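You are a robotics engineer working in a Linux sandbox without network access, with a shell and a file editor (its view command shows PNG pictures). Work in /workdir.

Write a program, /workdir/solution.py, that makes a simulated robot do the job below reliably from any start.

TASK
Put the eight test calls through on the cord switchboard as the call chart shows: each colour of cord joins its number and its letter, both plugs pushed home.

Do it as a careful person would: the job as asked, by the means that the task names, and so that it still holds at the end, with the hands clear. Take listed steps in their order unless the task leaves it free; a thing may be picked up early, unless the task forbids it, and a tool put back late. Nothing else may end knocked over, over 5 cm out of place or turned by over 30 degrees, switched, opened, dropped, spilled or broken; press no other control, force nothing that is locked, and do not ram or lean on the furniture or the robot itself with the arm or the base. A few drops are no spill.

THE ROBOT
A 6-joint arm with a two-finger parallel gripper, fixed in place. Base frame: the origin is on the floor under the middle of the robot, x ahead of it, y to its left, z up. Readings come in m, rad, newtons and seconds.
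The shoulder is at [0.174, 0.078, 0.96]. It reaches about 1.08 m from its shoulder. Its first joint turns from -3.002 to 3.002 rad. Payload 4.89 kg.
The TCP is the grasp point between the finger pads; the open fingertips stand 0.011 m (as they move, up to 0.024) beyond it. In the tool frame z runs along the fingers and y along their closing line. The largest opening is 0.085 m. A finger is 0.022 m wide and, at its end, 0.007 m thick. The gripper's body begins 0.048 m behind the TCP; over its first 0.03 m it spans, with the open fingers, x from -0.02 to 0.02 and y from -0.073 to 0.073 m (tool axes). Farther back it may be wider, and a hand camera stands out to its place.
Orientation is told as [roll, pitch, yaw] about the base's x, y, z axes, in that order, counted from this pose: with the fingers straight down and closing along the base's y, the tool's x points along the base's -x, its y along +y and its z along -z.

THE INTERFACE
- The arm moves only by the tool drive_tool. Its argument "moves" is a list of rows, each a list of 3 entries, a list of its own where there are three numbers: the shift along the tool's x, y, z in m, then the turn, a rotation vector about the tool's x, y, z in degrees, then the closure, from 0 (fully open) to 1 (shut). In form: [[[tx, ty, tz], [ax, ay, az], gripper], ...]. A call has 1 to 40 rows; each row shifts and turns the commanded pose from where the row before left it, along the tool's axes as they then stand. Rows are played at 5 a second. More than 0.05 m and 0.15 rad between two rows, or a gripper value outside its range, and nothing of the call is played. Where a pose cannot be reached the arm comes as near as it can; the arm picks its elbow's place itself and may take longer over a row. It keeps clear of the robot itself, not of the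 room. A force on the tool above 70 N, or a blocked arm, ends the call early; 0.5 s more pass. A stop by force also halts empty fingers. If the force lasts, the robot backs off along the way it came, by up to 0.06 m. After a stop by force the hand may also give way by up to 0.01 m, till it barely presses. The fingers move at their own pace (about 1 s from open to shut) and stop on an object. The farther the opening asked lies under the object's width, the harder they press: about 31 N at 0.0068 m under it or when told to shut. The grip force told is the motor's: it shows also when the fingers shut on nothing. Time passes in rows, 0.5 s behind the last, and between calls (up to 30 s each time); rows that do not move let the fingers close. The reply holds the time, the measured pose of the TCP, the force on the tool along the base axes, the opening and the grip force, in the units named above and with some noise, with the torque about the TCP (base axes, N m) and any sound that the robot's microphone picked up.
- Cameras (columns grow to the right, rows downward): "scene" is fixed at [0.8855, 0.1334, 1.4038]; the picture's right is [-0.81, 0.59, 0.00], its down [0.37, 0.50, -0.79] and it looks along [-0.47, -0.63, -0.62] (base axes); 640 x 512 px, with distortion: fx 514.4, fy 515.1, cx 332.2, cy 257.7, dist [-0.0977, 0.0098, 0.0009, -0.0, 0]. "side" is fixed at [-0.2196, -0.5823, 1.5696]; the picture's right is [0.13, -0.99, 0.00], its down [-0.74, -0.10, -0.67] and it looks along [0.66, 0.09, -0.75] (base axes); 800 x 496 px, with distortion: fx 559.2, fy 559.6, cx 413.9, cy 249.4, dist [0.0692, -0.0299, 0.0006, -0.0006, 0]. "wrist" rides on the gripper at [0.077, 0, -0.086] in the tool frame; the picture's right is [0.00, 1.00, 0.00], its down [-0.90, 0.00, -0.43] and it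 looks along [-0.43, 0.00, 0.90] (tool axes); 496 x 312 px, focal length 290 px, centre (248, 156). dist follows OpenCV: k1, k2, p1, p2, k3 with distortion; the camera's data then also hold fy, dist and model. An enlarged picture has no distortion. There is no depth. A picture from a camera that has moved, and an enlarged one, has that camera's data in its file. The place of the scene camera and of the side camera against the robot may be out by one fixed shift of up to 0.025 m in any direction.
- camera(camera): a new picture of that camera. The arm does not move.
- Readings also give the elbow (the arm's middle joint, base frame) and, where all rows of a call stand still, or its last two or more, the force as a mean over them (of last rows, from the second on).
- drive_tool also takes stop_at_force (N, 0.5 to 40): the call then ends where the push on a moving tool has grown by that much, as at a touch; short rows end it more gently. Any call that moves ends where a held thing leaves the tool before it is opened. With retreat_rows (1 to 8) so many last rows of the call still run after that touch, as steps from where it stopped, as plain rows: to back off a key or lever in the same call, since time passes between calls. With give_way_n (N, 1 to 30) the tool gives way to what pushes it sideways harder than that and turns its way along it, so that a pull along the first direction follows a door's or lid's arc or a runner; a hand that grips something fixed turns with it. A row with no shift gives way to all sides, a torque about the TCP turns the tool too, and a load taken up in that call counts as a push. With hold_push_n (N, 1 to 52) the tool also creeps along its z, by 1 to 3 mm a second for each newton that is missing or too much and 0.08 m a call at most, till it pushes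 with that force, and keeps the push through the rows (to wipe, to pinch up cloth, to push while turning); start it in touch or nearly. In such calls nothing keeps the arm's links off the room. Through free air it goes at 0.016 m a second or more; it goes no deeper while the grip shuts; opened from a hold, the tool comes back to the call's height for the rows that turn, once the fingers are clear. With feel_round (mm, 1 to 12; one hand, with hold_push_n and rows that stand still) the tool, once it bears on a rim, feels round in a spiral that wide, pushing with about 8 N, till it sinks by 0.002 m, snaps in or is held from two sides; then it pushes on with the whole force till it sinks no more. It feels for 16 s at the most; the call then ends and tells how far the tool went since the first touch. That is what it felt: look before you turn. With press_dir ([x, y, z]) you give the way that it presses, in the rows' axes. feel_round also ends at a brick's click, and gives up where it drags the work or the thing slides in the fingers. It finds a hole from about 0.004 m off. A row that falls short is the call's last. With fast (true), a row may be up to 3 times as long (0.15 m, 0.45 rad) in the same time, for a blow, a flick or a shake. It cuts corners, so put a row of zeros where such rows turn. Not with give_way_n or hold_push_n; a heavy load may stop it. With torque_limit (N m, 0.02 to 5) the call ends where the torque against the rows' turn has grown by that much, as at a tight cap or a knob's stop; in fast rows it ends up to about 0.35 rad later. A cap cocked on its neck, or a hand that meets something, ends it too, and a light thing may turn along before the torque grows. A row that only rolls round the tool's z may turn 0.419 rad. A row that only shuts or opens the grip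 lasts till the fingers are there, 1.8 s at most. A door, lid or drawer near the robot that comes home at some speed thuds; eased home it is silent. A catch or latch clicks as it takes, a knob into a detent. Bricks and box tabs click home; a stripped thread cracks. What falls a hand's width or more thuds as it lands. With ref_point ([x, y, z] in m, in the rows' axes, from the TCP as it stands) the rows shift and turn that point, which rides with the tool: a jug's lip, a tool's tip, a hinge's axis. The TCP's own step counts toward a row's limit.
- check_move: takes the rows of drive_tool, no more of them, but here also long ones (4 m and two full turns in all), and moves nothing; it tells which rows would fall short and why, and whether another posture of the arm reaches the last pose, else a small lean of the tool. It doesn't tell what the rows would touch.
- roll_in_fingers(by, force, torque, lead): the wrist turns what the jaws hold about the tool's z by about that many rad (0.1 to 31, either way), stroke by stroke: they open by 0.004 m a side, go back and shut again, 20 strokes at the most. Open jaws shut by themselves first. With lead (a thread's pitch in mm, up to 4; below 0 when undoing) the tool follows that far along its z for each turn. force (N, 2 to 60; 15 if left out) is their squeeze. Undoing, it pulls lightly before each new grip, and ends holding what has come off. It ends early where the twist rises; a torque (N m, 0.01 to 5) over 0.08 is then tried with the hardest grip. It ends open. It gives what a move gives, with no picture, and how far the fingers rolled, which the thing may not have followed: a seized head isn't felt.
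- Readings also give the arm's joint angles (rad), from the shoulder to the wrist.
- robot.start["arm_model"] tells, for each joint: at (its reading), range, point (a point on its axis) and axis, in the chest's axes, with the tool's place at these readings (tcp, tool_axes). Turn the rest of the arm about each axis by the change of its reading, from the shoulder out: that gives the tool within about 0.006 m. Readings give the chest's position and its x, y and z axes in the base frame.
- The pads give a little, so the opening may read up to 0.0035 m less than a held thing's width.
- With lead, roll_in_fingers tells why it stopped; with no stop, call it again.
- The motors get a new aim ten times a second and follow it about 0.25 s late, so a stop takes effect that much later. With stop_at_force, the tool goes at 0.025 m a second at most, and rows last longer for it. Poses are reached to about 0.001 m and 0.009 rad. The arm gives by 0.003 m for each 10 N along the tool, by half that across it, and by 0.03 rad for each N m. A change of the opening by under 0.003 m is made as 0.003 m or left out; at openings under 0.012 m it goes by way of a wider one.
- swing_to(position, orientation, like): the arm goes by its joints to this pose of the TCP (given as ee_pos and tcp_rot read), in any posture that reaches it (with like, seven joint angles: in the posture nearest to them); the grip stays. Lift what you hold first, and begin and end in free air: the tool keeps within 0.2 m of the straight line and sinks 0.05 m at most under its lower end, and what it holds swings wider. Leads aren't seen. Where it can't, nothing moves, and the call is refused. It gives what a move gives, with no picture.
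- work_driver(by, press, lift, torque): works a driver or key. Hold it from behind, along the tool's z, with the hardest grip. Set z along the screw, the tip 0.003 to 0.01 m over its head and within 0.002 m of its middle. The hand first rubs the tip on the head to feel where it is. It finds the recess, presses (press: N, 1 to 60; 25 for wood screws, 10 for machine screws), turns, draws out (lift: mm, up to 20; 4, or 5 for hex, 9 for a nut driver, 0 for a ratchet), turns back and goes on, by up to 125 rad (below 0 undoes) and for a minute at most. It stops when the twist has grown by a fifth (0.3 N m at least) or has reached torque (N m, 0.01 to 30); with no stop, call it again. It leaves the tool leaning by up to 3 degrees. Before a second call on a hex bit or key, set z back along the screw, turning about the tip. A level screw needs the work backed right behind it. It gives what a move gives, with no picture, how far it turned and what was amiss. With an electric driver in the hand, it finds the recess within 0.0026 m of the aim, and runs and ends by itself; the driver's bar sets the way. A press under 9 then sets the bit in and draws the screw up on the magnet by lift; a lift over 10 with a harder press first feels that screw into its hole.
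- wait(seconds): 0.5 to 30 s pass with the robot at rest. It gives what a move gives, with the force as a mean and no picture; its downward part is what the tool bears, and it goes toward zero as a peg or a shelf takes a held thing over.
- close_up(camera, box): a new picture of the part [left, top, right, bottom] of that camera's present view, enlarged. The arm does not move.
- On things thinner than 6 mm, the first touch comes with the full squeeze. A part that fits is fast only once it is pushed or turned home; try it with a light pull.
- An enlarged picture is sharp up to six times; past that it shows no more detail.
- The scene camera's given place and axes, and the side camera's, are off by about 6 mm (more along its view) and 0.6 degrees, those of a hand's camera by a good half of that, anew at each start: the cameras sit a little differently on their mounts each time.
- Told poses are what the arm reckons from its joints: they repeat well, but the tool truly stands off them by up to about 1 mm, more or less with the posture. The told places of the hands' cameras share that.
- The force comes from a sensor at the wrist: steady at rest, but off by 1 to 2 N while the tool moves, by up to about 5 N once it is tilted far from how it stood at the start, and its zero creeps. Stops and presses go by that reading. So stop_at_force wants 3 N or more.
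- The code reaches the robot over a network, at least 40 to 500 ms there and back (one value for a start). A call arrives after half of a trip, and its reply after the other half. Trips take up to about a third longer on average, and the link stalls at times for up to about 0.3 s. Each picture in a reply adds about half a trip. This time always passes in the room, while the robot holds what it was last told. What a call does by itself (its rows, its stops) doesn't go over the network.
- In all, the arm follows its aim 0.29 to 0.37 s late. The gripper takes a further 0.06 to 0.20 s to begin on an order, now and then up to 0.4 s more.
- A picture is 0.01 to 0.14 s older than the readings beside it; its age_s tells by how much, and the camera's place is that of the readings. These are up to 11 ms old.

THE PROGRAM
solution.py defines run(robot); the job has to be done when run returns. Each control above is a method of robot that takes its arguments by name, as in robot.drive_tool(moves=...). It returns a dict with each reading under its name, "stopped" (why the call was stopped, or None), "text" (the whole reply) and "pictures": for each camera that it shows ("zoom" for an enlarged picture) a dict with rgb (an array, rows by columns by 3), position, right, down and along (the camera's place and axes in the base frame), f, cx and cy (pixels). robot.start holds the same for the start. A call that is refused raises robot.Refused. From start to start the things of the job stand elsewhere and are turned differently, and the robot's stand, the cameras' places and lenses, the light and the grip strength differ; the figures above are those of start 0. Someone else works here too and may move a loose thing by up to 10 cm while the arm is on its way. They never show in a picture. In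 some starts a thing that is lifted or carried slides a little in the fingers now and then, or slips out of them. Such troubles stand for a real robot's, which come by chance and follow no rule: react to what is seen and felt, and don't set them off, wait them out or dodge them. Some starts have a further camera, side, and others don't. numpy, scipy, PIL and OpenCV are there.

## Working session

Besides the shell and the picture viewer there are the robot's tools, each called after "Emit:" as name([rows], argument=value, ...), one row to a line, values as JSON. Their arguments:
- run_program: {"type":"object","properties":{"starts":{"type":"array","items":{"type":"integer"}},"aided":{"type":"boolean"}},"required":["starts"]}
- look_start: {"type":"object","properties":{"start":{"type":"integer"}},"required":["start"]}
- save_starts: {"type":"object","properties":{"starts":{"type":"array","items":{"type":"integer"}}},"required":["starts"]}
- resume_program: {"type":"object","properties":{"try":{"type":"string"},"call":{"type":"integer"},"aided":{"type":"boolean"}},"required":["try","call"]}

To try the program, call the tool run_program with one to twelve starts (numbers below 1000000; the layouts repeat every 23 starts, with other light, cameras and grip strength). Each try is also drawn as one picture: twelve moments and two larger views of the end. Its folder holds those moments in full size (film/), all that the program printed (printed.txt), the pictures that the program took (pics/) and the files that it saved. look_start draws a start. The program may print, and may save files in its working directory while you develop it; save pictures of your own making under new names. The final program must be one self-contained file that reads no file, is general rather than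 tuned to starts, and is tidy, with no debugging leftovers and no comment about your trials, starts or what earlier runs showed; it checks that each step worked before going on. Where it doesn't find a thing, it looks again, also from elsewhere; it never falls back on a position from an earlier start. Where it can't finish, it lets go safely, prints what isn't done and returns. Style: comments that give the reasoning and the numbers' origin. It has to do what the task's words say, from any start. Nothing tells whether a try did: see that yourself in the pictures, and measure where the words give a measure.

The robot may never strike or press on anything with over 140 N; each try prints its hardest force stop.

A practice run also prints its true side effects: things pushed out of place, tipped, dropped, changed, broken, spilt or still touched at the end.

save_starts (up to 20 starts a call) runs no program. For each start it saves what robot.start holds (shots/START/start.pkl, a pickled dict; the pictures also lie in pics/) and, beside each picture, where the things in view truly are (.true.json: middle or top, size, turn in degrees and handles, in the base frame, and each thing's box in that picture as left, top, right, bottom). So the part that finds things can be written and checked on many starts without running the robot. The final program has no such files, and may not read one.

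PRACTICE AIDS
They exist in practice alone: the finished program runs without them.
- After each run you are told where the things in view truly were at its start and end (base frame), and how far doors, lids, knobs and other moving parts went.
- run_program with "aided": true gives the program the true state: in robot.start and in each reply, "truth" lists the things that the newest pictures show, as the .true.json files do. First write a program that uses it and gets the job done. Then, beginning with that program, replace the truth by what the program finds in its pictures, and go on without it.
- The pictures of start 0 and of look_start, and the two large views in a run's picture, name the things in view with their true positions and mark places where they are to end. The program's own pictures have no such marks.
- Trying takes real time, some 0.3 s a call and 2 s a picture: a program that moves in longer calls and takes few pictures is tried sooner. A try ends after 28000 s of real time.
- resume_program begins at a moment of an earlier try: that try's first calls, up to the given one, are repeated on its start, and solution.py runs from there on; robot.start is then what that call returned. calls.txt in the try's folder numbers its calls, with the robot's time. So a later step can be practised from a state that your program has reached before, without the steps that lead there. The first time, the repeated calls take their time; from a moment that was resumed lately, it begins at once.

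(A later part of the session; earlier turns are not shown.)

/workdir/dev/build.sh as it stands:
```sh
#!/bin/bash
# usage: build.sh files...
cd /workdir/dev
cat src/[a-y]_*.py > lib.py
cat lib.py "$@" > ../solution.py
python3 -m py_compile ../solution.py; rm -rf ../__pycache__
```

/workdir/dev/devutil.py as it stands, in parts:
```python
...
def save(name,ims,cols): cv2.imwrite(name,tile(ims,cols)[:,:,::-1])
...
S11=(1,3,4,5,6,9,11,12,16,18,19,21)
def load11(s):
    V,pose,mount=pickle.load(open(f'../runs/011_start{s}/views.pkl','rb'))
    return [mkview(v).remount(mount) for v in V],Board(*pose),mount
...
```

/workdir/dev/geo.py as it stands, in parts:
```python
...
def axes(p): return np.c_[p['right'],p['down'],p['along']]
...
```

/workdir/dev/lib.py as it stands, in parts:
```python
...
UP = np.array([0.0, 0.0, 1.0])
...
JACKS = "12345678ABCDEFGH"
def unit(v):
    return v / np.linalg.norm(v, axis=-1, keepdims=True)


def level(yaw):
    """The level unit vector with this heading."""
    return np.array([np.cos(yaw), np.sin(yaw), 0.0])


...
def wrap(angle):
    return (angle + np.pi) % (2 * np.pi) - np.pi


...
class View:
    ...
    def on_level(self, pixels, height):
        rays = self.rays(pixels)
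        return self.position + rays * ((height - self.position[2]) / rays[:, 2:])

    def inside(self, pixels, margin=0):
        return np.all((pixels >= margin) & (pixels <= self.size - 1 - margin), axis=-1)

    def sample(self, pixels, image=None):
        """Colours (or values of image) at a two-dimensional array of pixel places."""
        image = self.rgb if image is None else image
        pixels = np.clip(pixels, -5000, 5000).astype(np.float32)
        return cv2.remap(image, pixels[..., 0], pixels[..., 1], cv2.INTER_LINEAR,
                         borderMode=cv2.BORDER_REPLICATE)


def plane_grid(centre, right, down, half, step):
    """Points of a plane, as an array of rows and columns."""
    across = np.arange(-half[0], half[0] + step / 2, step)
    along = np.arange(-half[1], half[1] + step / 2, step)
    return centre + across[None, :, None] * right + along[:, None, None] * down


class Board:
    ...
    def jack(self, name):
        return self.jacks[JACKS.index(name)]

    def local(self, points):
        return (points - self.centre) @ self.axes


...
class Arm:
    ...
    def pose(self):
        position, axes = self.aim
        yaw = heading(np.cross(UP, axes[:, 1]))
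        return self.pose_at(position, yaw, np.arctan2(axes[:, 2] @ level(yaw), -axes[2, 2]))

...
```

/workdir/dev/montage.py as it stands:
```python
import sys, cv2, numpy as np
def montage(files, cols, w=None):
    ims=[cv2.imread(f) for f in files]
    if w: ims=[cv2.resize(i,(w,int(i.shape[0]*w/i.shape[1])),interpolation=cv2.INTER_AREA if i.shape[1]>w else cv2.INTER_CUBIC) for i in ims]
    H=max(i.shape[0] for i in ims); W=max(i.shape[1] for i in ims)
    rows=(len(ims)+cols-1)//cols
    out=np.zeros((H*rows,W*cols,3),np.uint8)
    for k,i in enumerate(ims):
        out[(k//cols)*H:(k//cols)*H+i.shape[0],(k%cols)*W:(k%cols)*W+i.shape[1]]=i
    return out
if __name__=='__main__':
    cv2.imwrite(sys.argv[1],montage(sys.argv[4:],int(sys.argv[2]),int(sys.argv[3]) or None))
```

View /tmp/va.png

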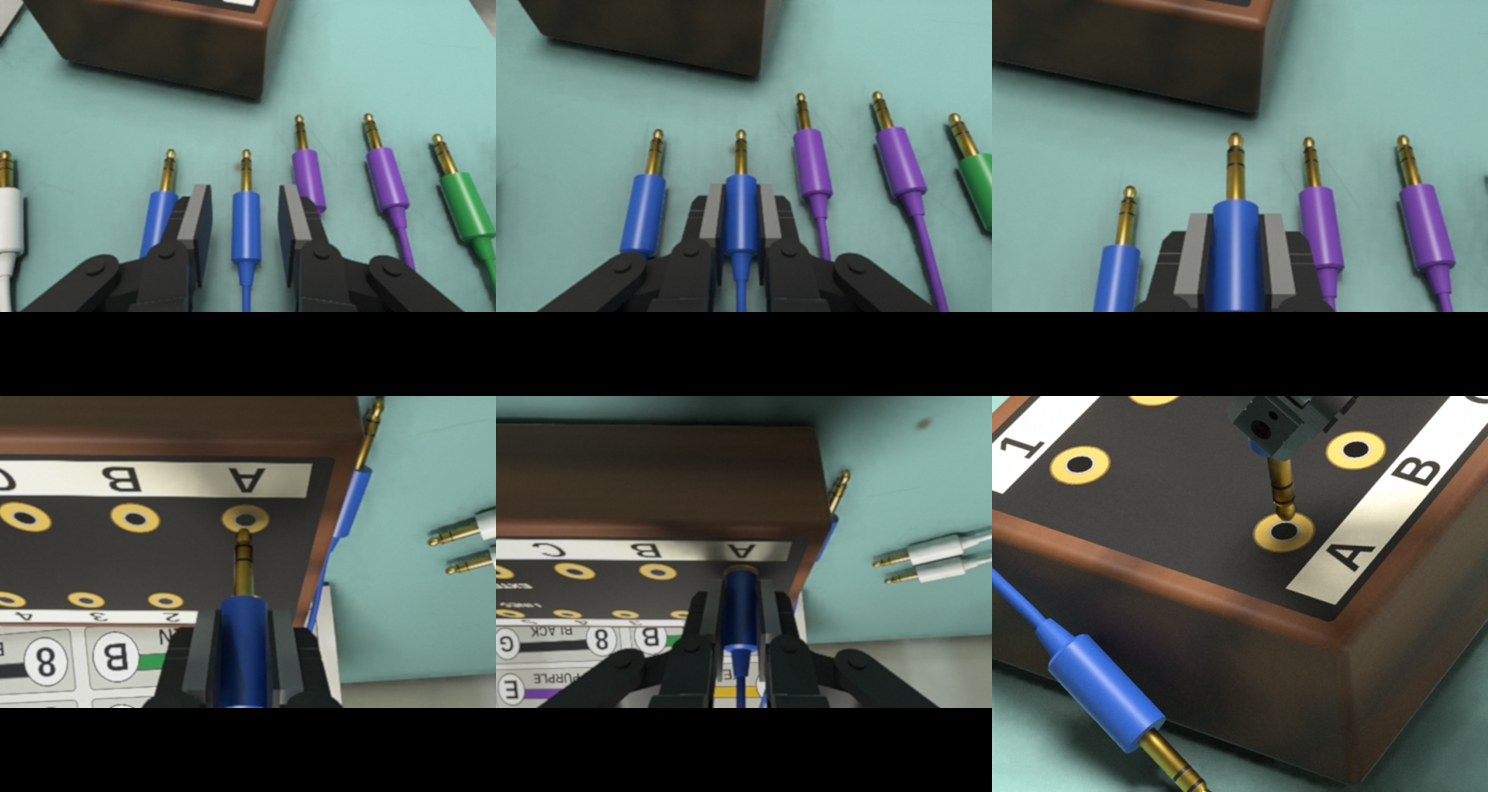

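```bash
cd /workdir/dev; cat > src/d_plug.py <<'E'

PIN_LENGTH, PIN_R = 0.030, 0.0032
BARREL_END, BARREL_R = 0.064, 0.00725
PLUG_LENGTH = 0.074
BARREL_MIDDLE = (PIN_LENGTH + BARREL_END) / 2
HUES = {"red": 3, "orange": 23, "yellow": 47, "green": 130, "blue": 222, "purple": 273}
COLOURS = [*HUES, "white", "black"]

# Pieces of a plug's outline, in mm: way back from the tip, way off the axis, the outward
# direction in these two measures, half the piece's length, and how far an end face bulges.
OUTLINE = np.array(
    [(back, side * 7.25, 0, side, 6, 0) for back in (39, 55) for side in (-1, 1)]
    + [(back, side * 3.2, 0, side, 4, 0) for back in (14, 24) for side in (-1, 1)]
    + [(30, side * 5.3, -1, 0, 0.8, 4.9) for side in (-1, 1)]
    + [(64, side * 5.5, 1, 0, 0.7, 4.7) for side in (-1, 1)]
    + [(0, 0, -1, 0, 0.8, 0)]) * [1e-3, 1e-3, 1, 1, 1e-3, 1e-3]


def tones(view):
    """Brightness, redness and yellowness as logarithms, so that shade changes only the first."""
    if not hasattr(view, "tones"):
        mix = np.array([[0.2, 0.2, 0.2], [1, -1, 0], [0.5, 0.5, -1]], np.float32)
        view.tones = np.log(cv2.GaussianBlur(view.rgb, (0, 0), 0.6) + 15) @ mix.T
    return view.tones


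def colour_name(rgb, ground):
    """The cord colour nearest to rgb, on a ground of the given colour."""
    hue, saturation, _ = cv2.cvtColor(np.float32([[rgb]]) / 255, cv2.COLOR_RGB2HSV)[0, 0]
    if saturation < 0.33 or max(rgb) < 45:
        return "white" if np.mean(rgb) > 0.8 * np.mean(ground) else "black"
    return min(HUES, key=lambda name: abs(wrap(np.radians(hue - HUES[name]))))


class Plug:
    """A plug's tip, and the heading and dip of the way its pin points."""

    def __init__(self, pose, colour=None):
        self.pose, self.colour = np.array(pose, float), colour
        self.tip, (self.yaw, self.dip) = self.pose[:3], self.pose[3:]
        self.axis = level(self.yaw) * np.cos(self.dip) - UP * np.sin(self.dip)
        self.middle = self.at(BARREL_MIDDLE)

    def at(self, back):
        return self.tip - np.multiply.outer(back, self.axis)


def outline(tip, axis, eye):
    """Middle, outward direction and half extent of each piece of the outline, as seen from eye."""
    back, off, out_back, out_off, half, bulge = OUTLINE.T[:, :, None]
    sight = unit(tip - back * axis - eye)
    across = np.cross(axis, sight)
    sine = np.maximum(np.linalg.norm(across, axis=1, keepdims=True), 0.2)
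    across /= sine
    back = back + out_back * bulge * abs(sight @ axis)[:, None] / sine
    outward = out_off * across - out_back * axis / sine
    return tip - back * axis + off * across, outward, half * (out_back * across + out_off * axis)


def see_outline(view, tip, axis, search):
    """Where the picture has its edges near the plug's outline: pixels, normals and strengths."""
    middle, outward, extent = outline(tip, axis, view.position)
    shifts = np.linspace(-1, 1, 25) * (search + 0.0008)
    points = (middle[:, None, None] + outward[:, None, None] * shifts[:, None, None]
              + extent[:, None, None] * np.linspace(-1, 1, 9)[:, None])
    pixels = view.pixels(points)
    profile = view.sample(pixels.reshape(-1, 9, 2), tones(view)).mean(1).reshape(len(middle), -1, 3)
    change = profile[:, 3:9].mean(1) - profile[:, -9:-3].mean(1)
    slope = np.einsum("esc,ec->es", profile[:, :-2] - profile[:, 2:], unit(change + 1e-6))
    shifts = shifts[1:-1]
    peak = shifts[np.argmax(slope * np.exp(-0.5 * (shifts / search) ** 2), axis=1)]
    weight = np.maximum(slope, 0) ** 2 * np.exp(-0.5 * ((shifts - peak[:, None]) / 0.0007) ** 2) + 1e-9
    edge = middle + outward * (weight @ shifts / weight.sum(1))[:, None]
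    run = unit(view.pixels(edge + extent) - view.pixels(edge - extent))
    metres = np.linalg.norm(edge - view.position, axis=1) / view.focal[0]
    strength = np.minimum(np.linalg.norm(change, axis=1) / 0.3, 1) * view.inside(pixels).all((1, 2))
    return view.pixels(edge), run[:, ::-1] * [1, -1] * metres[:, None], strength


def outline_misses(view, edges, tip, axis):
    """How far, in metres, each piece of the outline lies from its edge in the picture."""
    pixels, normals, _ = edges
    return np.sum((view.pixels(outline(tip, axis, view.position)[0]) - pixels) * normals, axis=1)


def fit_plug(sightings, spread, searches=(0.003, 0.002, 0.0012)):
    """The plug that fits the (view, first guess) pairs; its quality is the share of outline found."""
    guess = plug = sightings[0][1]
    for count, search in enumerate(searches):
        seen = [(view, see_outline(view, near.tip, near.axis, search))
                for view, first in sightings for near in [plug if count else first]]

        def misses(pose):
            trial = Plug(pose)
            parts = [outline_misses(view, edges, trial.tip, trial.axis) * edges[2] / 0.0003 for view, edges in seen]
            return np.concatenate([*parts, (pose - guess.pose) / spread])

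        fit = least_squares(misses, plug.pose, loss="soft_l1", x_scale=[1, 1, 1, 30, 30], max_nfev=20)
        plug = Plug(fit.x, guess.colour)
    plug.quality = np.mean([edges[2] * np.exp(-0.5 * (outline_misses(view, edges, plug.tip, plug.axis) / 0.0008) ** 2)
                            for view, edges in seen])
    return plug


def plug_colours(view, plug):
    """The barrel's colour, and that of the ground beside it."""
    across = unit(np.cross(plug.axis, plug.middle - view.position))
    line = plug.at(np.linspace(0.036, 0.058, 8))

    def median(offsets):
        return np.median(view.sample(view.pixels(line + np.multiply.outer(offsets, across)[:, None])), axis=(0, 1))

    return median(np.linspace(-0.005, 0.005, 7)), median(np.array([-0.02, -0.016, -0.012, 0.012, 0.016, 0.02]))


def spot_plugs(view, centre, half):
    """Plugs near the level of centre: a barrel unlike its flanks, with a brass pin at one end."""
    step = 0.0015
    hits = []
    for yaw in np.radians(np.arange(0, 180, 7.5)):
        grid = plane_grid(centre, level(yaw), level(yaw + np.pi / 2), (half, half), step)
        pixels = view.pixels(grid)
        tone = view.sample(pixels, tones(view))
        yellow = np.ascontiguousarray(tone[..., 2])
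        barrel, flank, shoulder = (cv2.blur(tone, size) for size in ((19, 5), (19, 3), (3, 9)))
        pin, beyond = cv2.blur(yellow, (15, 3)), cv2.blur(yellow, (5, 3))

        def unlike(other, shift, axis):
            gap = barrel - np.roll(other, shift, axis)
            return np.sqrt(np.einsum("ijc,ijc->ij", gap, gap))

        sides = np.sqrt(unlike(flank, 7, 0) * unlike(flank, -7, 0))
        ends = np.sqrt(unlike(shoulder, 14, 1) * unlike(shoulder, -15, 1))
        body = np.sqrt(sides * np.minimum(ends * 1.5, sides)) * view.inside(pixels)
        ridge = pin - 0.5 * (np.roll(pin, 5, 0) + np.roll(pin, -5, 0)) - 0.25 * abs(np.roll(pin, 5, 0) - np.roll(pin, -5, 0))
        for way in (1, -1):
            brass = np.clip(0.7 * ridge + 0.3 * (pin - np.roll(beyond, -14 * way, 1)), 0, None) * view.inside(pixels)
            score = np.sqrt(body * np.roll(brass, -21 * way, 1))
            peak = (score == cv2.dilate(score, np.ones((7, 15)))) & (score > 0.2)
            hits += [(value, spot, yaw + (way < 0) * np.pi) for value, spot in zip(score[peak], grid[peak])]
    plugs = []
    for value, spot, yaw in sorted(hits, key=lambda hit: -hit[0]):
        plug = Plug([*(spot + BARREL_MIDDLE * level(yaw)), yaw, 0])
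        if all(np.linalg.norm(other.at(np.linspace(0.02, 0.07, 6)) - spot, axis=1).min() > 0.010 for other in plugs):
            plug.score = value
            plugs.append(plug)
    return plugs
E
./build.sh; cat > t5.py <<'E'
from devutil import *
import time,sys
def draw(v,plugs,im=None):
    im=np.ascontiguousarray(v.rgb.astype(np.uint8)) if im is None else im
    for p in plugs:
        a,b=v.pixels(p.at(np.array([0,0.064]))).round().astype(int)
        cv2.line(im,tuple(a),tuple(b),(255,0,255),1); cv2.circle(im,tuple(a),2,(255,255,255),-1)
        cv2.putText(im,'%s %.2f %.2f'%((p.colour or '')[:3],p.score,p.quality),tuple(b+[3,-4]),0,0.35,(0,0,0),1)
    return im
if __name__=='__main__':
  import multiprocessing as mp
  def job(s):
    V,b,m=load11(s); out=[]
    for k in (0,2,4,6,8):
        v=V[k]; c=v.on_level(v.centre,b.table+BARREL_R)[0]
        t=time.time(); P=spot_plugs(v,c,0.3); t1=time.time()-t
        Q=[]
        for p in P[:20]:
            q=fit_plug([(v,p)],np.array([0.01,0.01,0.0005,0.3,0.005])); q.score=p.score; q.rgb,q.ground=plug_colours(v,q); q.colour=colour_name(q.rgb,q.ground); Q.append(q)
        out.append(Q)
    return out
  R=dict(zip(S11,mp.Pool(2).map(job,S11)))
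  pickle.dump(R,open('/tmp/R.pkl','wb'))
  ims=[]
  for s in (3,4,5,16):
    V,b,m=load11(s)
    ims+=[draw(V[k],R[s][k//2]) for k in (0,4,6)]
  save('/tmp/va.png',ims,3)
E
time OMP_NUM_THREADS=1 python3 t5.py
```

```text
real	0m41.386s
user	1m16.509s
sys	0m2.375s
```

View /tmp/va.png

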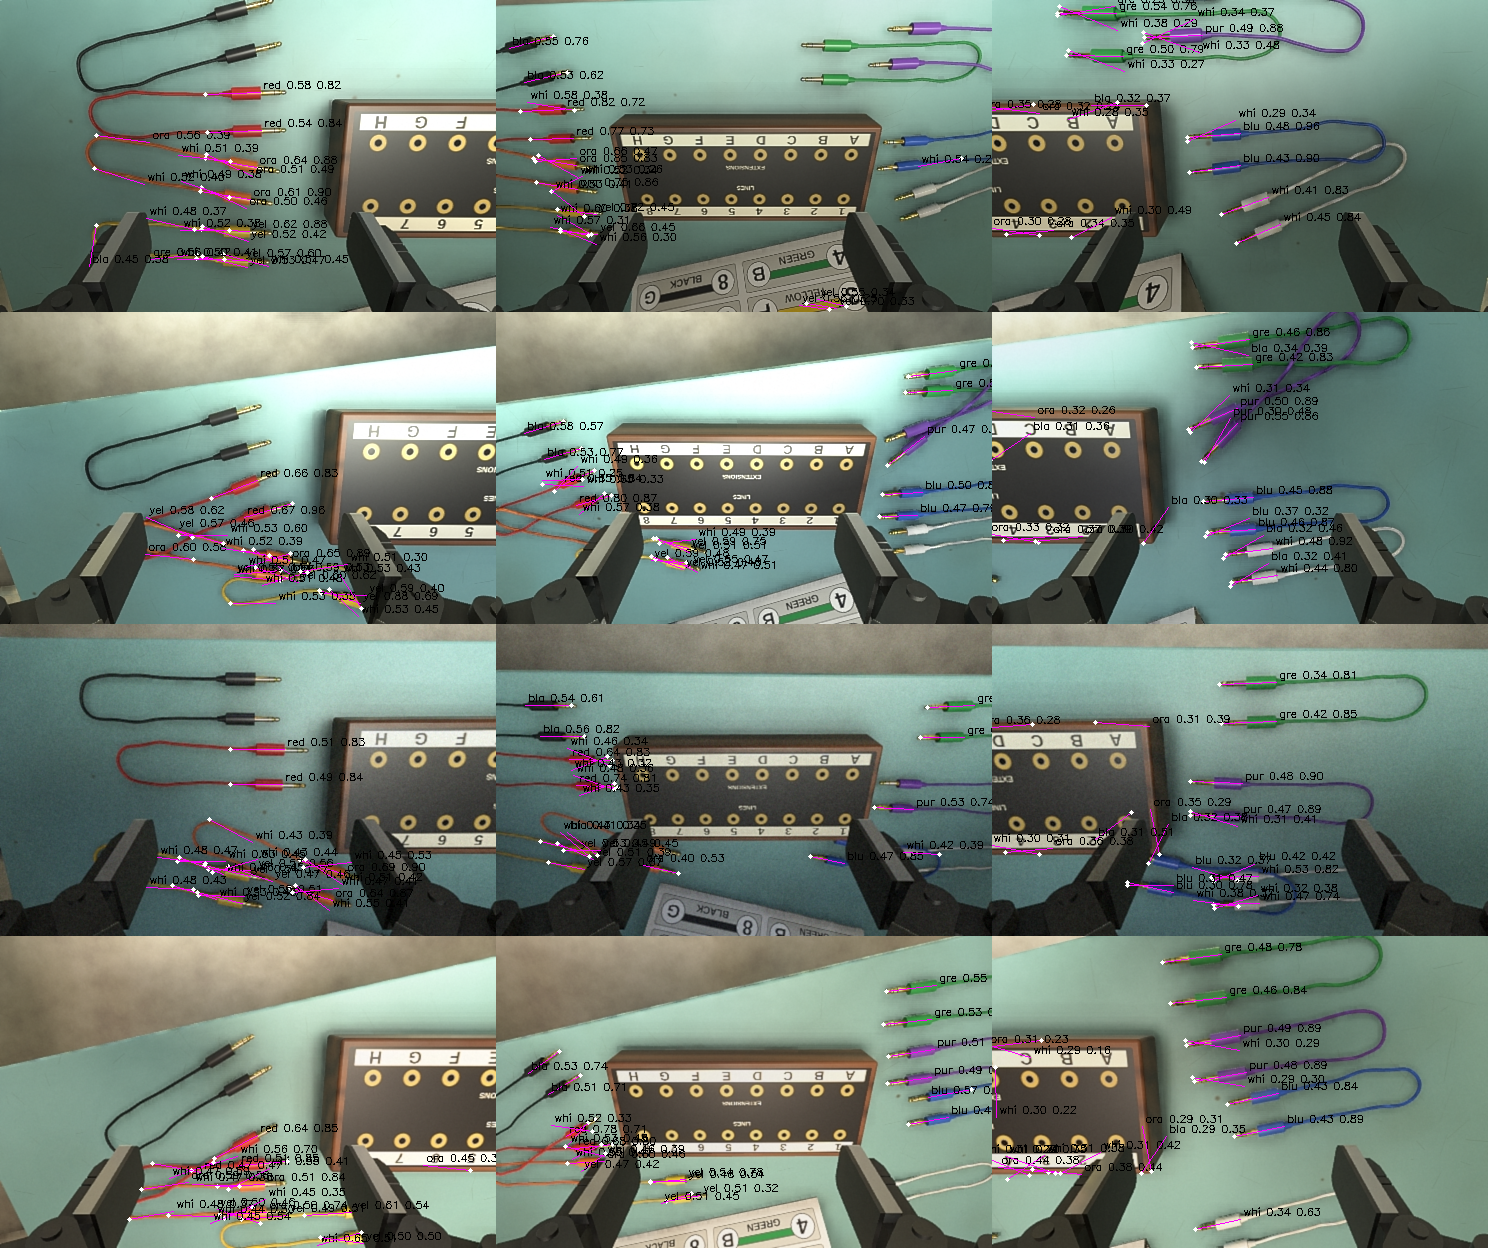

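```bash
cd /workdir/dev; python3 - <<'E'
import re
s=open('src/d_plug.py').read()
i=s.index('def spot_plugs')
s=s[:i]+'''def brass(tone):
    """1 for the hue of a pin, 0 for grey, red, orange or green."""
    red, green_over_blue = tone[..., 1], tone[..., 2] - tone[..., 1] / 2
    return np.clip(green_over_blue / 0.4 - 0.25, 0, 1) * np.clip(2 - abs(red - 0.1) / 0.22, 0, 1)


def pin_evidence(view, plug):
    """About 1 where a brass pin ends at the tip and the barrel's colour goes on at the other end."""
    across = unit(np.cross(plug.axis, plug.middle - view.position))

    def patch(first, last, offsets=(-0.0012, 0, 0.0012)):
        points = plug.at(np.linspace(first, last, 12)) + np.multiply.outer(offsets, across)[:, None]
        return view.sample(view.pixels(points), tones(view))

    pin, barrel, tail = patch(0.003, 0.027), patch(0.036, 0.058), patch(0.066, 0.076)
    around = max(brass(patch(-0.016, -0.004)).mean(), brass(patch(0.003, 0.025, (-0.007, 0.007))).mean())
    pin_gap, tail_gap = (np.linalg.norm(part - barrel.mean((0, 1)), axis=-1).mean() for part in (pin, tail))
    return (brass(pin).mean() - 0.5 * around) * min(1, 1.5 * pin_gap / (pin_gap + tail_gap))


def spot_barrels(view, centre, half):
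    """(middle, heading) of even bars of a barrel's size near the level of centre, the best first."""
    step = 0.0015
    hits = []
    for yaw in np.radians(np.arange(0, 180, 10)):
        grid = plane_grid(centre, level(yaw), level(yaw + np.pi / 2), (half, half), step)
        pixels = view.pixels(grid)
        tone = view.sample(pixels, tones(view))
        barrel, flank, shoulder = (cv2.blur(tone, size) for size in ((19, 7), (19, 3), (3, 9)))
        spread = np.sqrt(np.maximum((cv2.blur(tone * tone, (19, 7)) - barrel * barrel).sum(-1), 0))

        def unlike(other, shift, axis):
            gap = barrel - np.roll(other, shift, axis)
            return np.sqrt(np.einsum("ijc,ijc->ij", gap, gap))

        sides = np.sqrt(unlike(flank, 7, 0) * unlike(flank, -7, 0))
        ends = np.sqrt(unlike(shoulder, 14, 1) * unlike(shoulder, -14, 1))
        contrast = np.sqrt(sides * np.minimum(1.5 * ends, sides))
        pin = cv2.blur(brass(tone), (15, 5))
        pinned = np.minimum(np.maximum(np.roll(pin, 21, 1), np.roll(pin, -21, 1)) / 0.4, 1)
        score = contrast / (contrast + spread + 0.1) * np.sqrt(np.maximum(pinned, 0)) * view.inside(pixels)
        peak = (score == cv2.dilate(score, np.ones((7, 15)))) & (score > 0.4)
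        hits += [(value, spot, yaw) for value, spot in zip(score[peak], grid[peak])]
    found = []
    for _, spot, yaw in sorted(hits, key=lambda hit: -hit[0]):
        if all(np.linalg.norm(spot - other) > 0.012 for other, _ in found):
            found.append((spot, yaw))
    return found[:30]


def spot_plugs(view, centre, half, spread):
    """The plugs that one picture shows, the surest first."""
    plugs = []
    for spot, yaw in spot_barrels(view, centre, half):
        for way in (yaw, yaw + np.pi):
            guess = Plug([*(spot + BARREL_MIDDLE * level(way)), way, 0])
            if pin_evidence(view, guess) > 0.05:
                plug = fit_plug([(view, guess)], spread, (0.003, 0.0015))
                plug.evidence = pin_evidence(view, plug)
                plug.score = plug.quality * np.sqrt(np.clip(plug.evidence, 0, 1))
                plug.colour = colour_name(*plug_colours(view, plug))
                plugs.append(plug)
    return distinct(plugs)


def distinct(plugs):
    """Of plugs that take up the same place, the surest."""
    kept = []
    for plug in sorted(plugs, key=lambda plug: -plug.score):
        line = plug.at(np.linspace(0.015, BARREL_END, 8))
        if plug.score > 0.3 and all(np.linalg.norm(line - other.middle, axis=1).min() > 0.009 for other in kept):
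            kept.append(plug)
    return kept
'''
open('src/d_plug.py','w').write(s)
s=open('t5.py').read()
i=s.index('        t=time.time()'); j=s.index('        out.append(Q)')
s=s[:i]+"        Q=spot_plugs(v,c,0.3,np.array([0.01,0.01,0.0005,0.3,0.005]))\n"+s[j:]
s=s.replace("p.score,p.quality","p.quality,p.evidence")
open('t5.py','w').write(s)
E
./build.sh; time OMP_NUM_THREADS=1 python3 t5.py
```

```text
real	0m33.622s
user	1m1.291s
sys	0m2.083s
```

View /tmp/va.png

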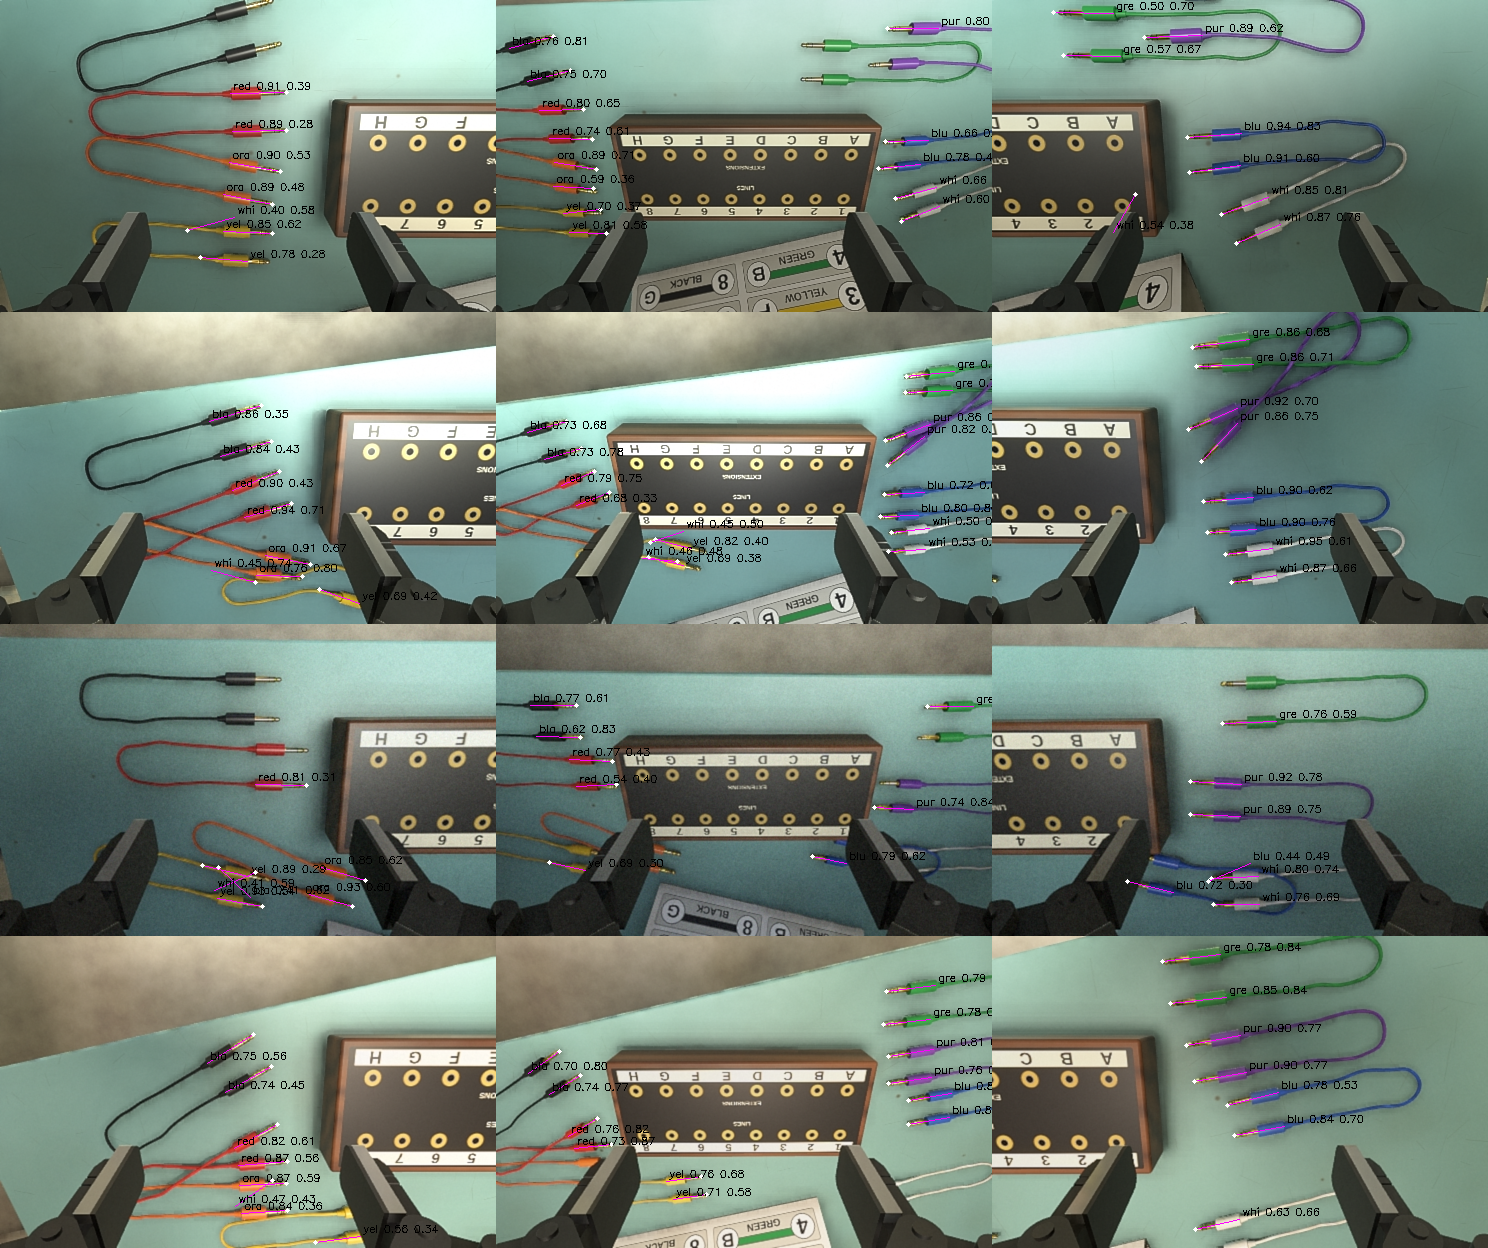

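```bash
cd /workdir/dev; python3 - <<'E'
from devutil import *
# rough corners from the montage (start 12, 16, 4): bottom-right(8 side), bottom-left(4 side), top-left, top-right as read
for s,px in ((12,[(178.5,36.5),(457.5,23),(450.5,220.5),(187.5,224.5)]),(16,[(113,97.5),(328,58),(342,231),(144,242.5)]),(4,[(163,107),(371,54),(400,227),(191,241.5)])):
    V,b,m=load11(s); v=V[10]
    g=v.rgb.mean(-1).astype(np.float32)
    px=np.array(px,np.float32)
    def model(q):
        c=np.array([q[0],q[1],b.table+0.002]); r=level(q[2]); back=level(q[2]+np.pi/2); up=UP*np.cos(q[3])+back*np.sin(q[3])
        return np.array([c+r*q[4]/2,c-r*q[4]/2,c-r*q[4]/2+up*q[5],c+r*q[4]/2+up*q[5]]),c,r,up
    c0=b.centre-b.axes[:,1]*0.25
    f=least_squares(lambda q:(v.pixels(model(q)[0])-px).ravel(),[c0[0],c0[1],b.yaw+np.pi,0.4,0.4,0.28])
    print(s,f.x,np.degrees(f.x[3]),f.fun.round(1),b.local(model(f.x)[0][:2]).round(3).tolist(),np.degrees(wrap(f.x[2]-b.yaw-np.pi)))
    if s==12:
        _,c,r,up=model(f.x)
        grid=plane_grid(c+up*0.14,r,-up,(0.22,0.16),0.0004)
        im=np.ascontiguousarray(v.sample(v.pixels(grid)).astype(np.uint8))
        for x in np.arange(-0.2,0.21,0.05): cv2.putText(im,'|%.2f'%x,(int((x+0.22)/0.0004)-2,15),0,0.5,(255,0,0),1)
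        for y in np.arange(0,0.3,0.05): cv2.putText(im,'_%.2f'%y,(0,int((0.30-y)/0.0004)),0,0.5,(255,0,0),1)
        cv2.imwrite('/tmp/va.png',im[:,:,::-1])
E
python3 montage.py /tmp/vb.png 2 800 ../shots/12/pics/000_scene.png ../shots/4/pics/000_side.png
```

```text
12 [ 0.6213 -0.6198  3.9904  0.518   0.4229  0.3026] 29.676515098676916 [-0.3 -0.2 -0.1  0.2  0.1 -0.   0.3  0. ] [[-0.109, -0.181, -0.058], [0.313, -0.157, -0.058]] 3.2017472506459694
16 [ 0.5872 -0.8285  3.9656  0.6157  0.4177  0.3134] 35.279099406120814 [-0.4 -1.  -1.3  1.   1.6  0.7  0.2 -1. ] [[-0.265, -0.32, -0.058], [0.14, -0.216, -0.058]] 14.472730465686102
4 [ 0.6036 -0.6415  4.1894  0.5249  0.4228  0.3024] 30.076141377754606 [ 0.2  0.4  0.3 -0.4 -0.4  0.4 -0.1 -0.4] [[-0.18, -0.37, -0.058], [0.211, -0.209, -0.058]] 22.382481026015025
```

View /tmp/va.png

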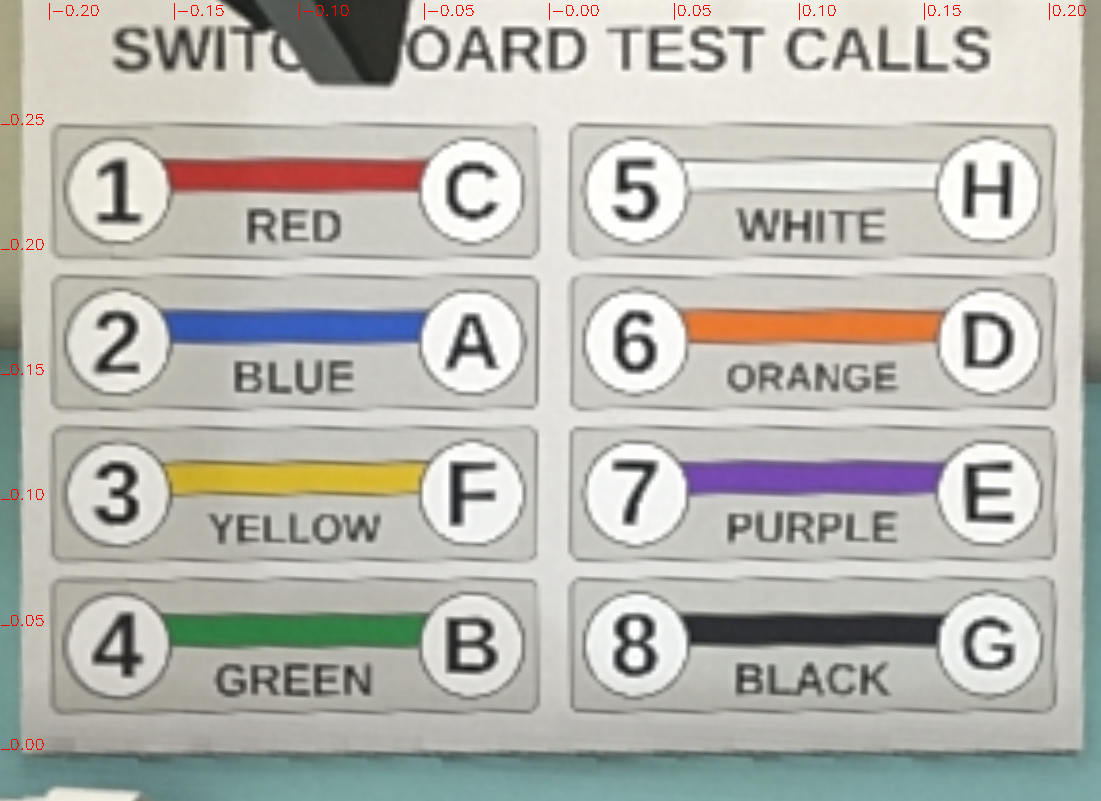

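View /tmp/vb.png

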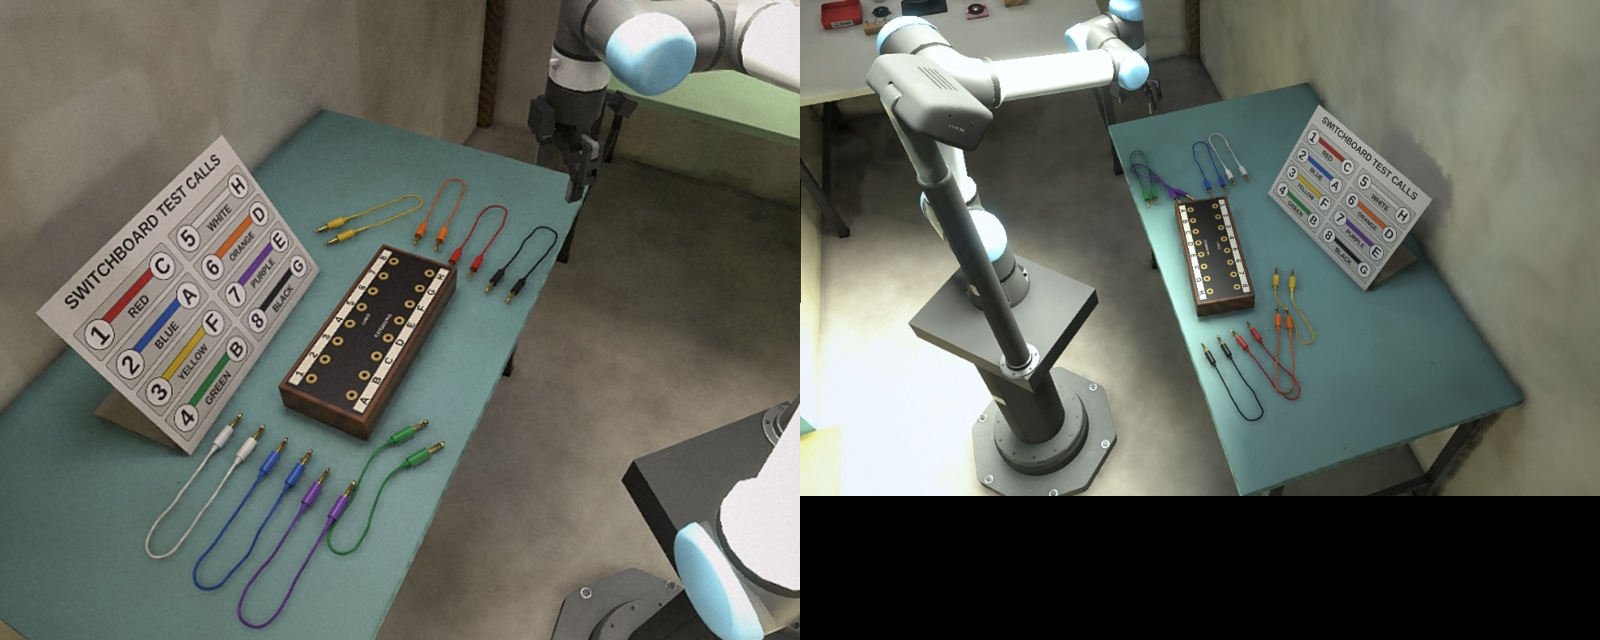

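```bash
cd /workdir/dev; cat > src/e_chart.py <<'E'

CHART_WIDTH, CHART_HEIGHT, CHART_LEAN = 0.422, 0.302, np.radians(30)
CELLS = np.array([(x, 0.224 - 0.0605 * row) for x in (-0.1035, 0.1035) for row in range(4)])
BAR_RISE, BAR_HALF, BADGE_SHIFT = 0.006, np.array([0.050, 0.0062]), 0.0705
LABEL_SHIFT = 0.020


class Chart:
    """The call chart, by the middle of its lower edge and the heading of its lines."""

    def __init__(self, x, y, table, yaw):
        self.foot, self.yaw = np.array([x, y, table]), yaw
        self.right, self.back = level(yaw), level(yaw + np.pi / 2)
        self.up = UP * np.cos(CHART_LEAN) + self.back * np.sin(CHART_LEAN)

    def at(self, places):
        return self.foot + places[..., :1] * self.right + places[..., 1:] * self.up


def find_chart(view, board):
    """The place behind the board where the eight colour bars stand out most from their cells."""
    def bar_contrast(feet, yaw, along, rim):
        spots = np.array([[(x, y) for x in along] for y in (0, BAR_HALF[1] + rim, -BAR_HALF[1] - rim)])
        points = Chart(0, 0, board.table, yaw).at(CELLS[:, None, None] + [0, BAR_RISE] + spots)
        pixels = view.pixels(points.reshape(-1, 3) + feet[:, None])
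        tone = view.sample(pixels, tones(view)).reshape(len(feet), *points.shape)
        bar = tone[:, :, :1].mean(3, keepdims=True)
        contrast = np.linalg.norm(tone[:, :, 1:] - bar, axis=-1).mean(-1).min(-1)
        uneven = np.linalg.norm(tone[:, :, :1] - bar, axis=-1).mean((2, 3))
        return np.clip((contrast - 2 * uneven) / (contrast + 0.2), 0, 1).mean(1)

    def best(centre, right, half, step, yaws, along, rim):
        feet = plane_grid(centre, right * step[0] / step[1], np.cross(UP, right), half, step[1]).reshape(-1, 3)
        scores = np.array([bar_contrast(feet, yaw, along, rim) for yaw in yaws])
        turn_index, foot_index = np.unravel_index(np.argmax(scores), scores.shape)
        return scores.max(), feet[foot_index], yaws[turn_index]

    behind = (board.centre - 0.3 * board.axes[:, 1]) * [1, 1, 0]
    _, foot, yaw = best(behind, board.axes[:, 0], (0.12, 0.22), (0.015, 0.006),
                        board.yaw + np.pi + np.radians(np.arange(-39, 40, 3)), (-0.035, 0, 0.035), 0.005)
    score, foot, yaw = best(foot, level(yaw), (0.021, 0.012), (0.0015, 0.0015), yaw + np.radians(np.arange(-4, 4.1, 1)),
                            np.linspace(-0.048, 0.048, 9), 0.002)
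    return score, Chart(*foot[:2], board.table, yaw)


def glyph(view, centre, right, down, half):
    """The ink of a printed character, brought to a standard place and size."""
    light = view.sample(view.pixels(plane_grid(centre, right, down, half, half[1] / 24))).mean(-1)
    paper, dark = np.percentile(light, (75, 4))
    ink = np.clip(1.5 * (paper - light) / (paper - dark + 1) - 0.5, 0, 1).astype(np.float32)
    _, labels, stats, _ = cv2.connectedComponentsWithStats(np.uint8(ink > 0.15))
    core = labels[12:-12, labels.shape[1] // 4:-(labels.shape[1] // 4)]
    ink *= np.isin(labels, core[core > 0])
    moments = cv2.moments(ink + 1e-6)
    middle = np.array([moments["m10"], moments["m01"]]) / moments["m00"]
    scale = np.sqrt(np.array([moments["mu20"], moments["mu02"]]) / moments["m00"]) / 6
    standard = cv2.warpAffine(ink, np.column_stack([np.diag(scale), middle - 15.5 * scale]), (32, 32),
                              flags=cv2.WARP_INVERSE_MAP | cv2.INTER_LINEAR)
    standard = cv2.GaussianBlur(standard, (0, 0), 1.0).ravel()
    return unit(standard - standard.mean() + 1e-9)


def read_chart(view, chart, board, board_views):
    """{colour: (number, letter)} and the weakest match of a character with the board's labels."""
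    jacks, weakest = [], 1
    for names, side in ((JACKS[:8], -1), (JACKS[8:], 1)):
        badges = [glyph(view, chart.at(cell + [side * BADGE_SHIFT, 0]), chart.right, -chart.up, (0.0145, 0.0155))
                  for cell in CELLS]
        match = np.zeros((8, 8))
        for column, name in enumerate(names):
            place = board.jack(name) + side * LABEL_SHIFT * board.axes[:, 1]
            for seen in board_views:
                if seen.inside(seen.pixels(place), 12):
                    label = glyph(seen, place, -board.axes[:, 0], board.axes[:, 1], (0.010, 0.008))
                    match[:, column] = np.maximum(match[:, column], np.dot(badges, label))
        cells, columns = linear_sum_assignment(-match)
        jacks.append([names[column] for column in columns])
        weakest = min(weakest, match[cells, columns].min())
    colours = []
    for cell in CELLS:
        bar, paper = (view.sample(view.pixels(plane_grid(chart.at(cell + [0, rise]), chart.right, chart.up, (0.03, 0.002), 0.002)))
                      for rise in (BAR_RISE, BAR_RISE + 0.012))
        colours.append(colour_name(np.median(bar, axis=(0, 1)), np.median(paper, axis=(0, 1))))
    return dict(zip(colours, zip(*jacks))), weakest
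E
./build.sh; cat > t6.py <<'E'
from devutil import *
import time
want={'red':('1','C'),'blue':('2','A'),'yellow':('3','F'),'green':('4','B'),'white':('5','H'),'orange':('6','D'),'purple':('7','E'),'black':('8','G')}
ims=[]
for s in S11:
    V,b,m=load11(s); t=time.time()
    sc,c=find_chart(V[10],b)
    calls,w=read_chart(V[10],c,b,[V[5],V[0],V[6]])
    print(s,'%.2f %.1fs'%(sc,time.time()-t),b.local(c.foot).round(3),round(np.degrees(wrap(c.yaw-b.yaw-np.pi)),1),calls==want,round(w,2), '' if calls==want else calls)
    ims.append(V[10].sample(V[10].pixels(plane_grid(c.at(np.array([0,0.15])),c.right,-c.up,(0.22,0.16),0.0013))))
v=V[5]; ims.append(v.sample(v.pixels(plane_grid(b.centre,-b.axes[:,0],b.axes[:,1],(0.084,0.075),0.0005))))
save('/tmp/va.png',ims,5)
E
python3 t6.py
```

```text
1 0.63 0.8s [-0.048 -0.242 -0.06 ] -9.0 False 0.53 {'red': ('8', 'C'), 'blue': ('2', 'A'), 'yellow': ('3', 'F'), 'green': ('4', 'B'), 'white': ('5', 'H'), 'orange': ('6', 'D'), 'purple': ('7', 'E'), 'black': ('1', 'G')}
3 0.63 0.8s [-0.014 -0.199 -0.06 ] 16.0 False 0.58 {'red': ('8', 'C'), 'blue': ('2', 'A'), 'yellow': ('3', 'F'), 'green': ('4', 'B'), 'white': ('5', 'H'), 'orange': ('6', 'D'), 'purple': ('7', 'E'), 'black': ('1', 'G')}
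4 0.61 0.7s [ 0.014 -0.299 -0.06 ] 23.0 True 0.63 
5 0.57 0.7s [ 0.038 -0.284 -0.06 ] -18.0 True 0.59 
6 0.52 0.7s [ 0.042 -0.266 -0.06 ] -15.0 True 0.93 
9 0.60 0.7s [-0.097 -0.246 -0.06 ] 13.0 True 0.5 
11 0.57 0.6s [-0.064 -0.277 -0.06 ] 5.0 True 0.55 
12 0.66 0.7s [ 0.102 -0.172 -0.06 ] 3.0 True 0.95 
16 0.60 0.6s [-0.064 -0.275 -0.06 ] 16.0 False 0.62 {'red': ('8', 'C'), 'blue': ('2', 'A'), 'yellow': ('3', 'F'), 'green': ('4', 'B'), 'white': ('5', 'H'), 'orange': ('6', 'D'), 'purple': ('7', 'E'), 'black': ('1', 'G')}
18 0.57 0.7s [-0.048 -0.224 -0.06 ] -3.0 True 0.86 
19 0.61 0.7s [-0.046 -0.202 -0.06 ] 9.0 True 0.94 
21 0.59 0.7s [-0.086 -0.264 -0.06 ] 13.0 True 0.92 
```

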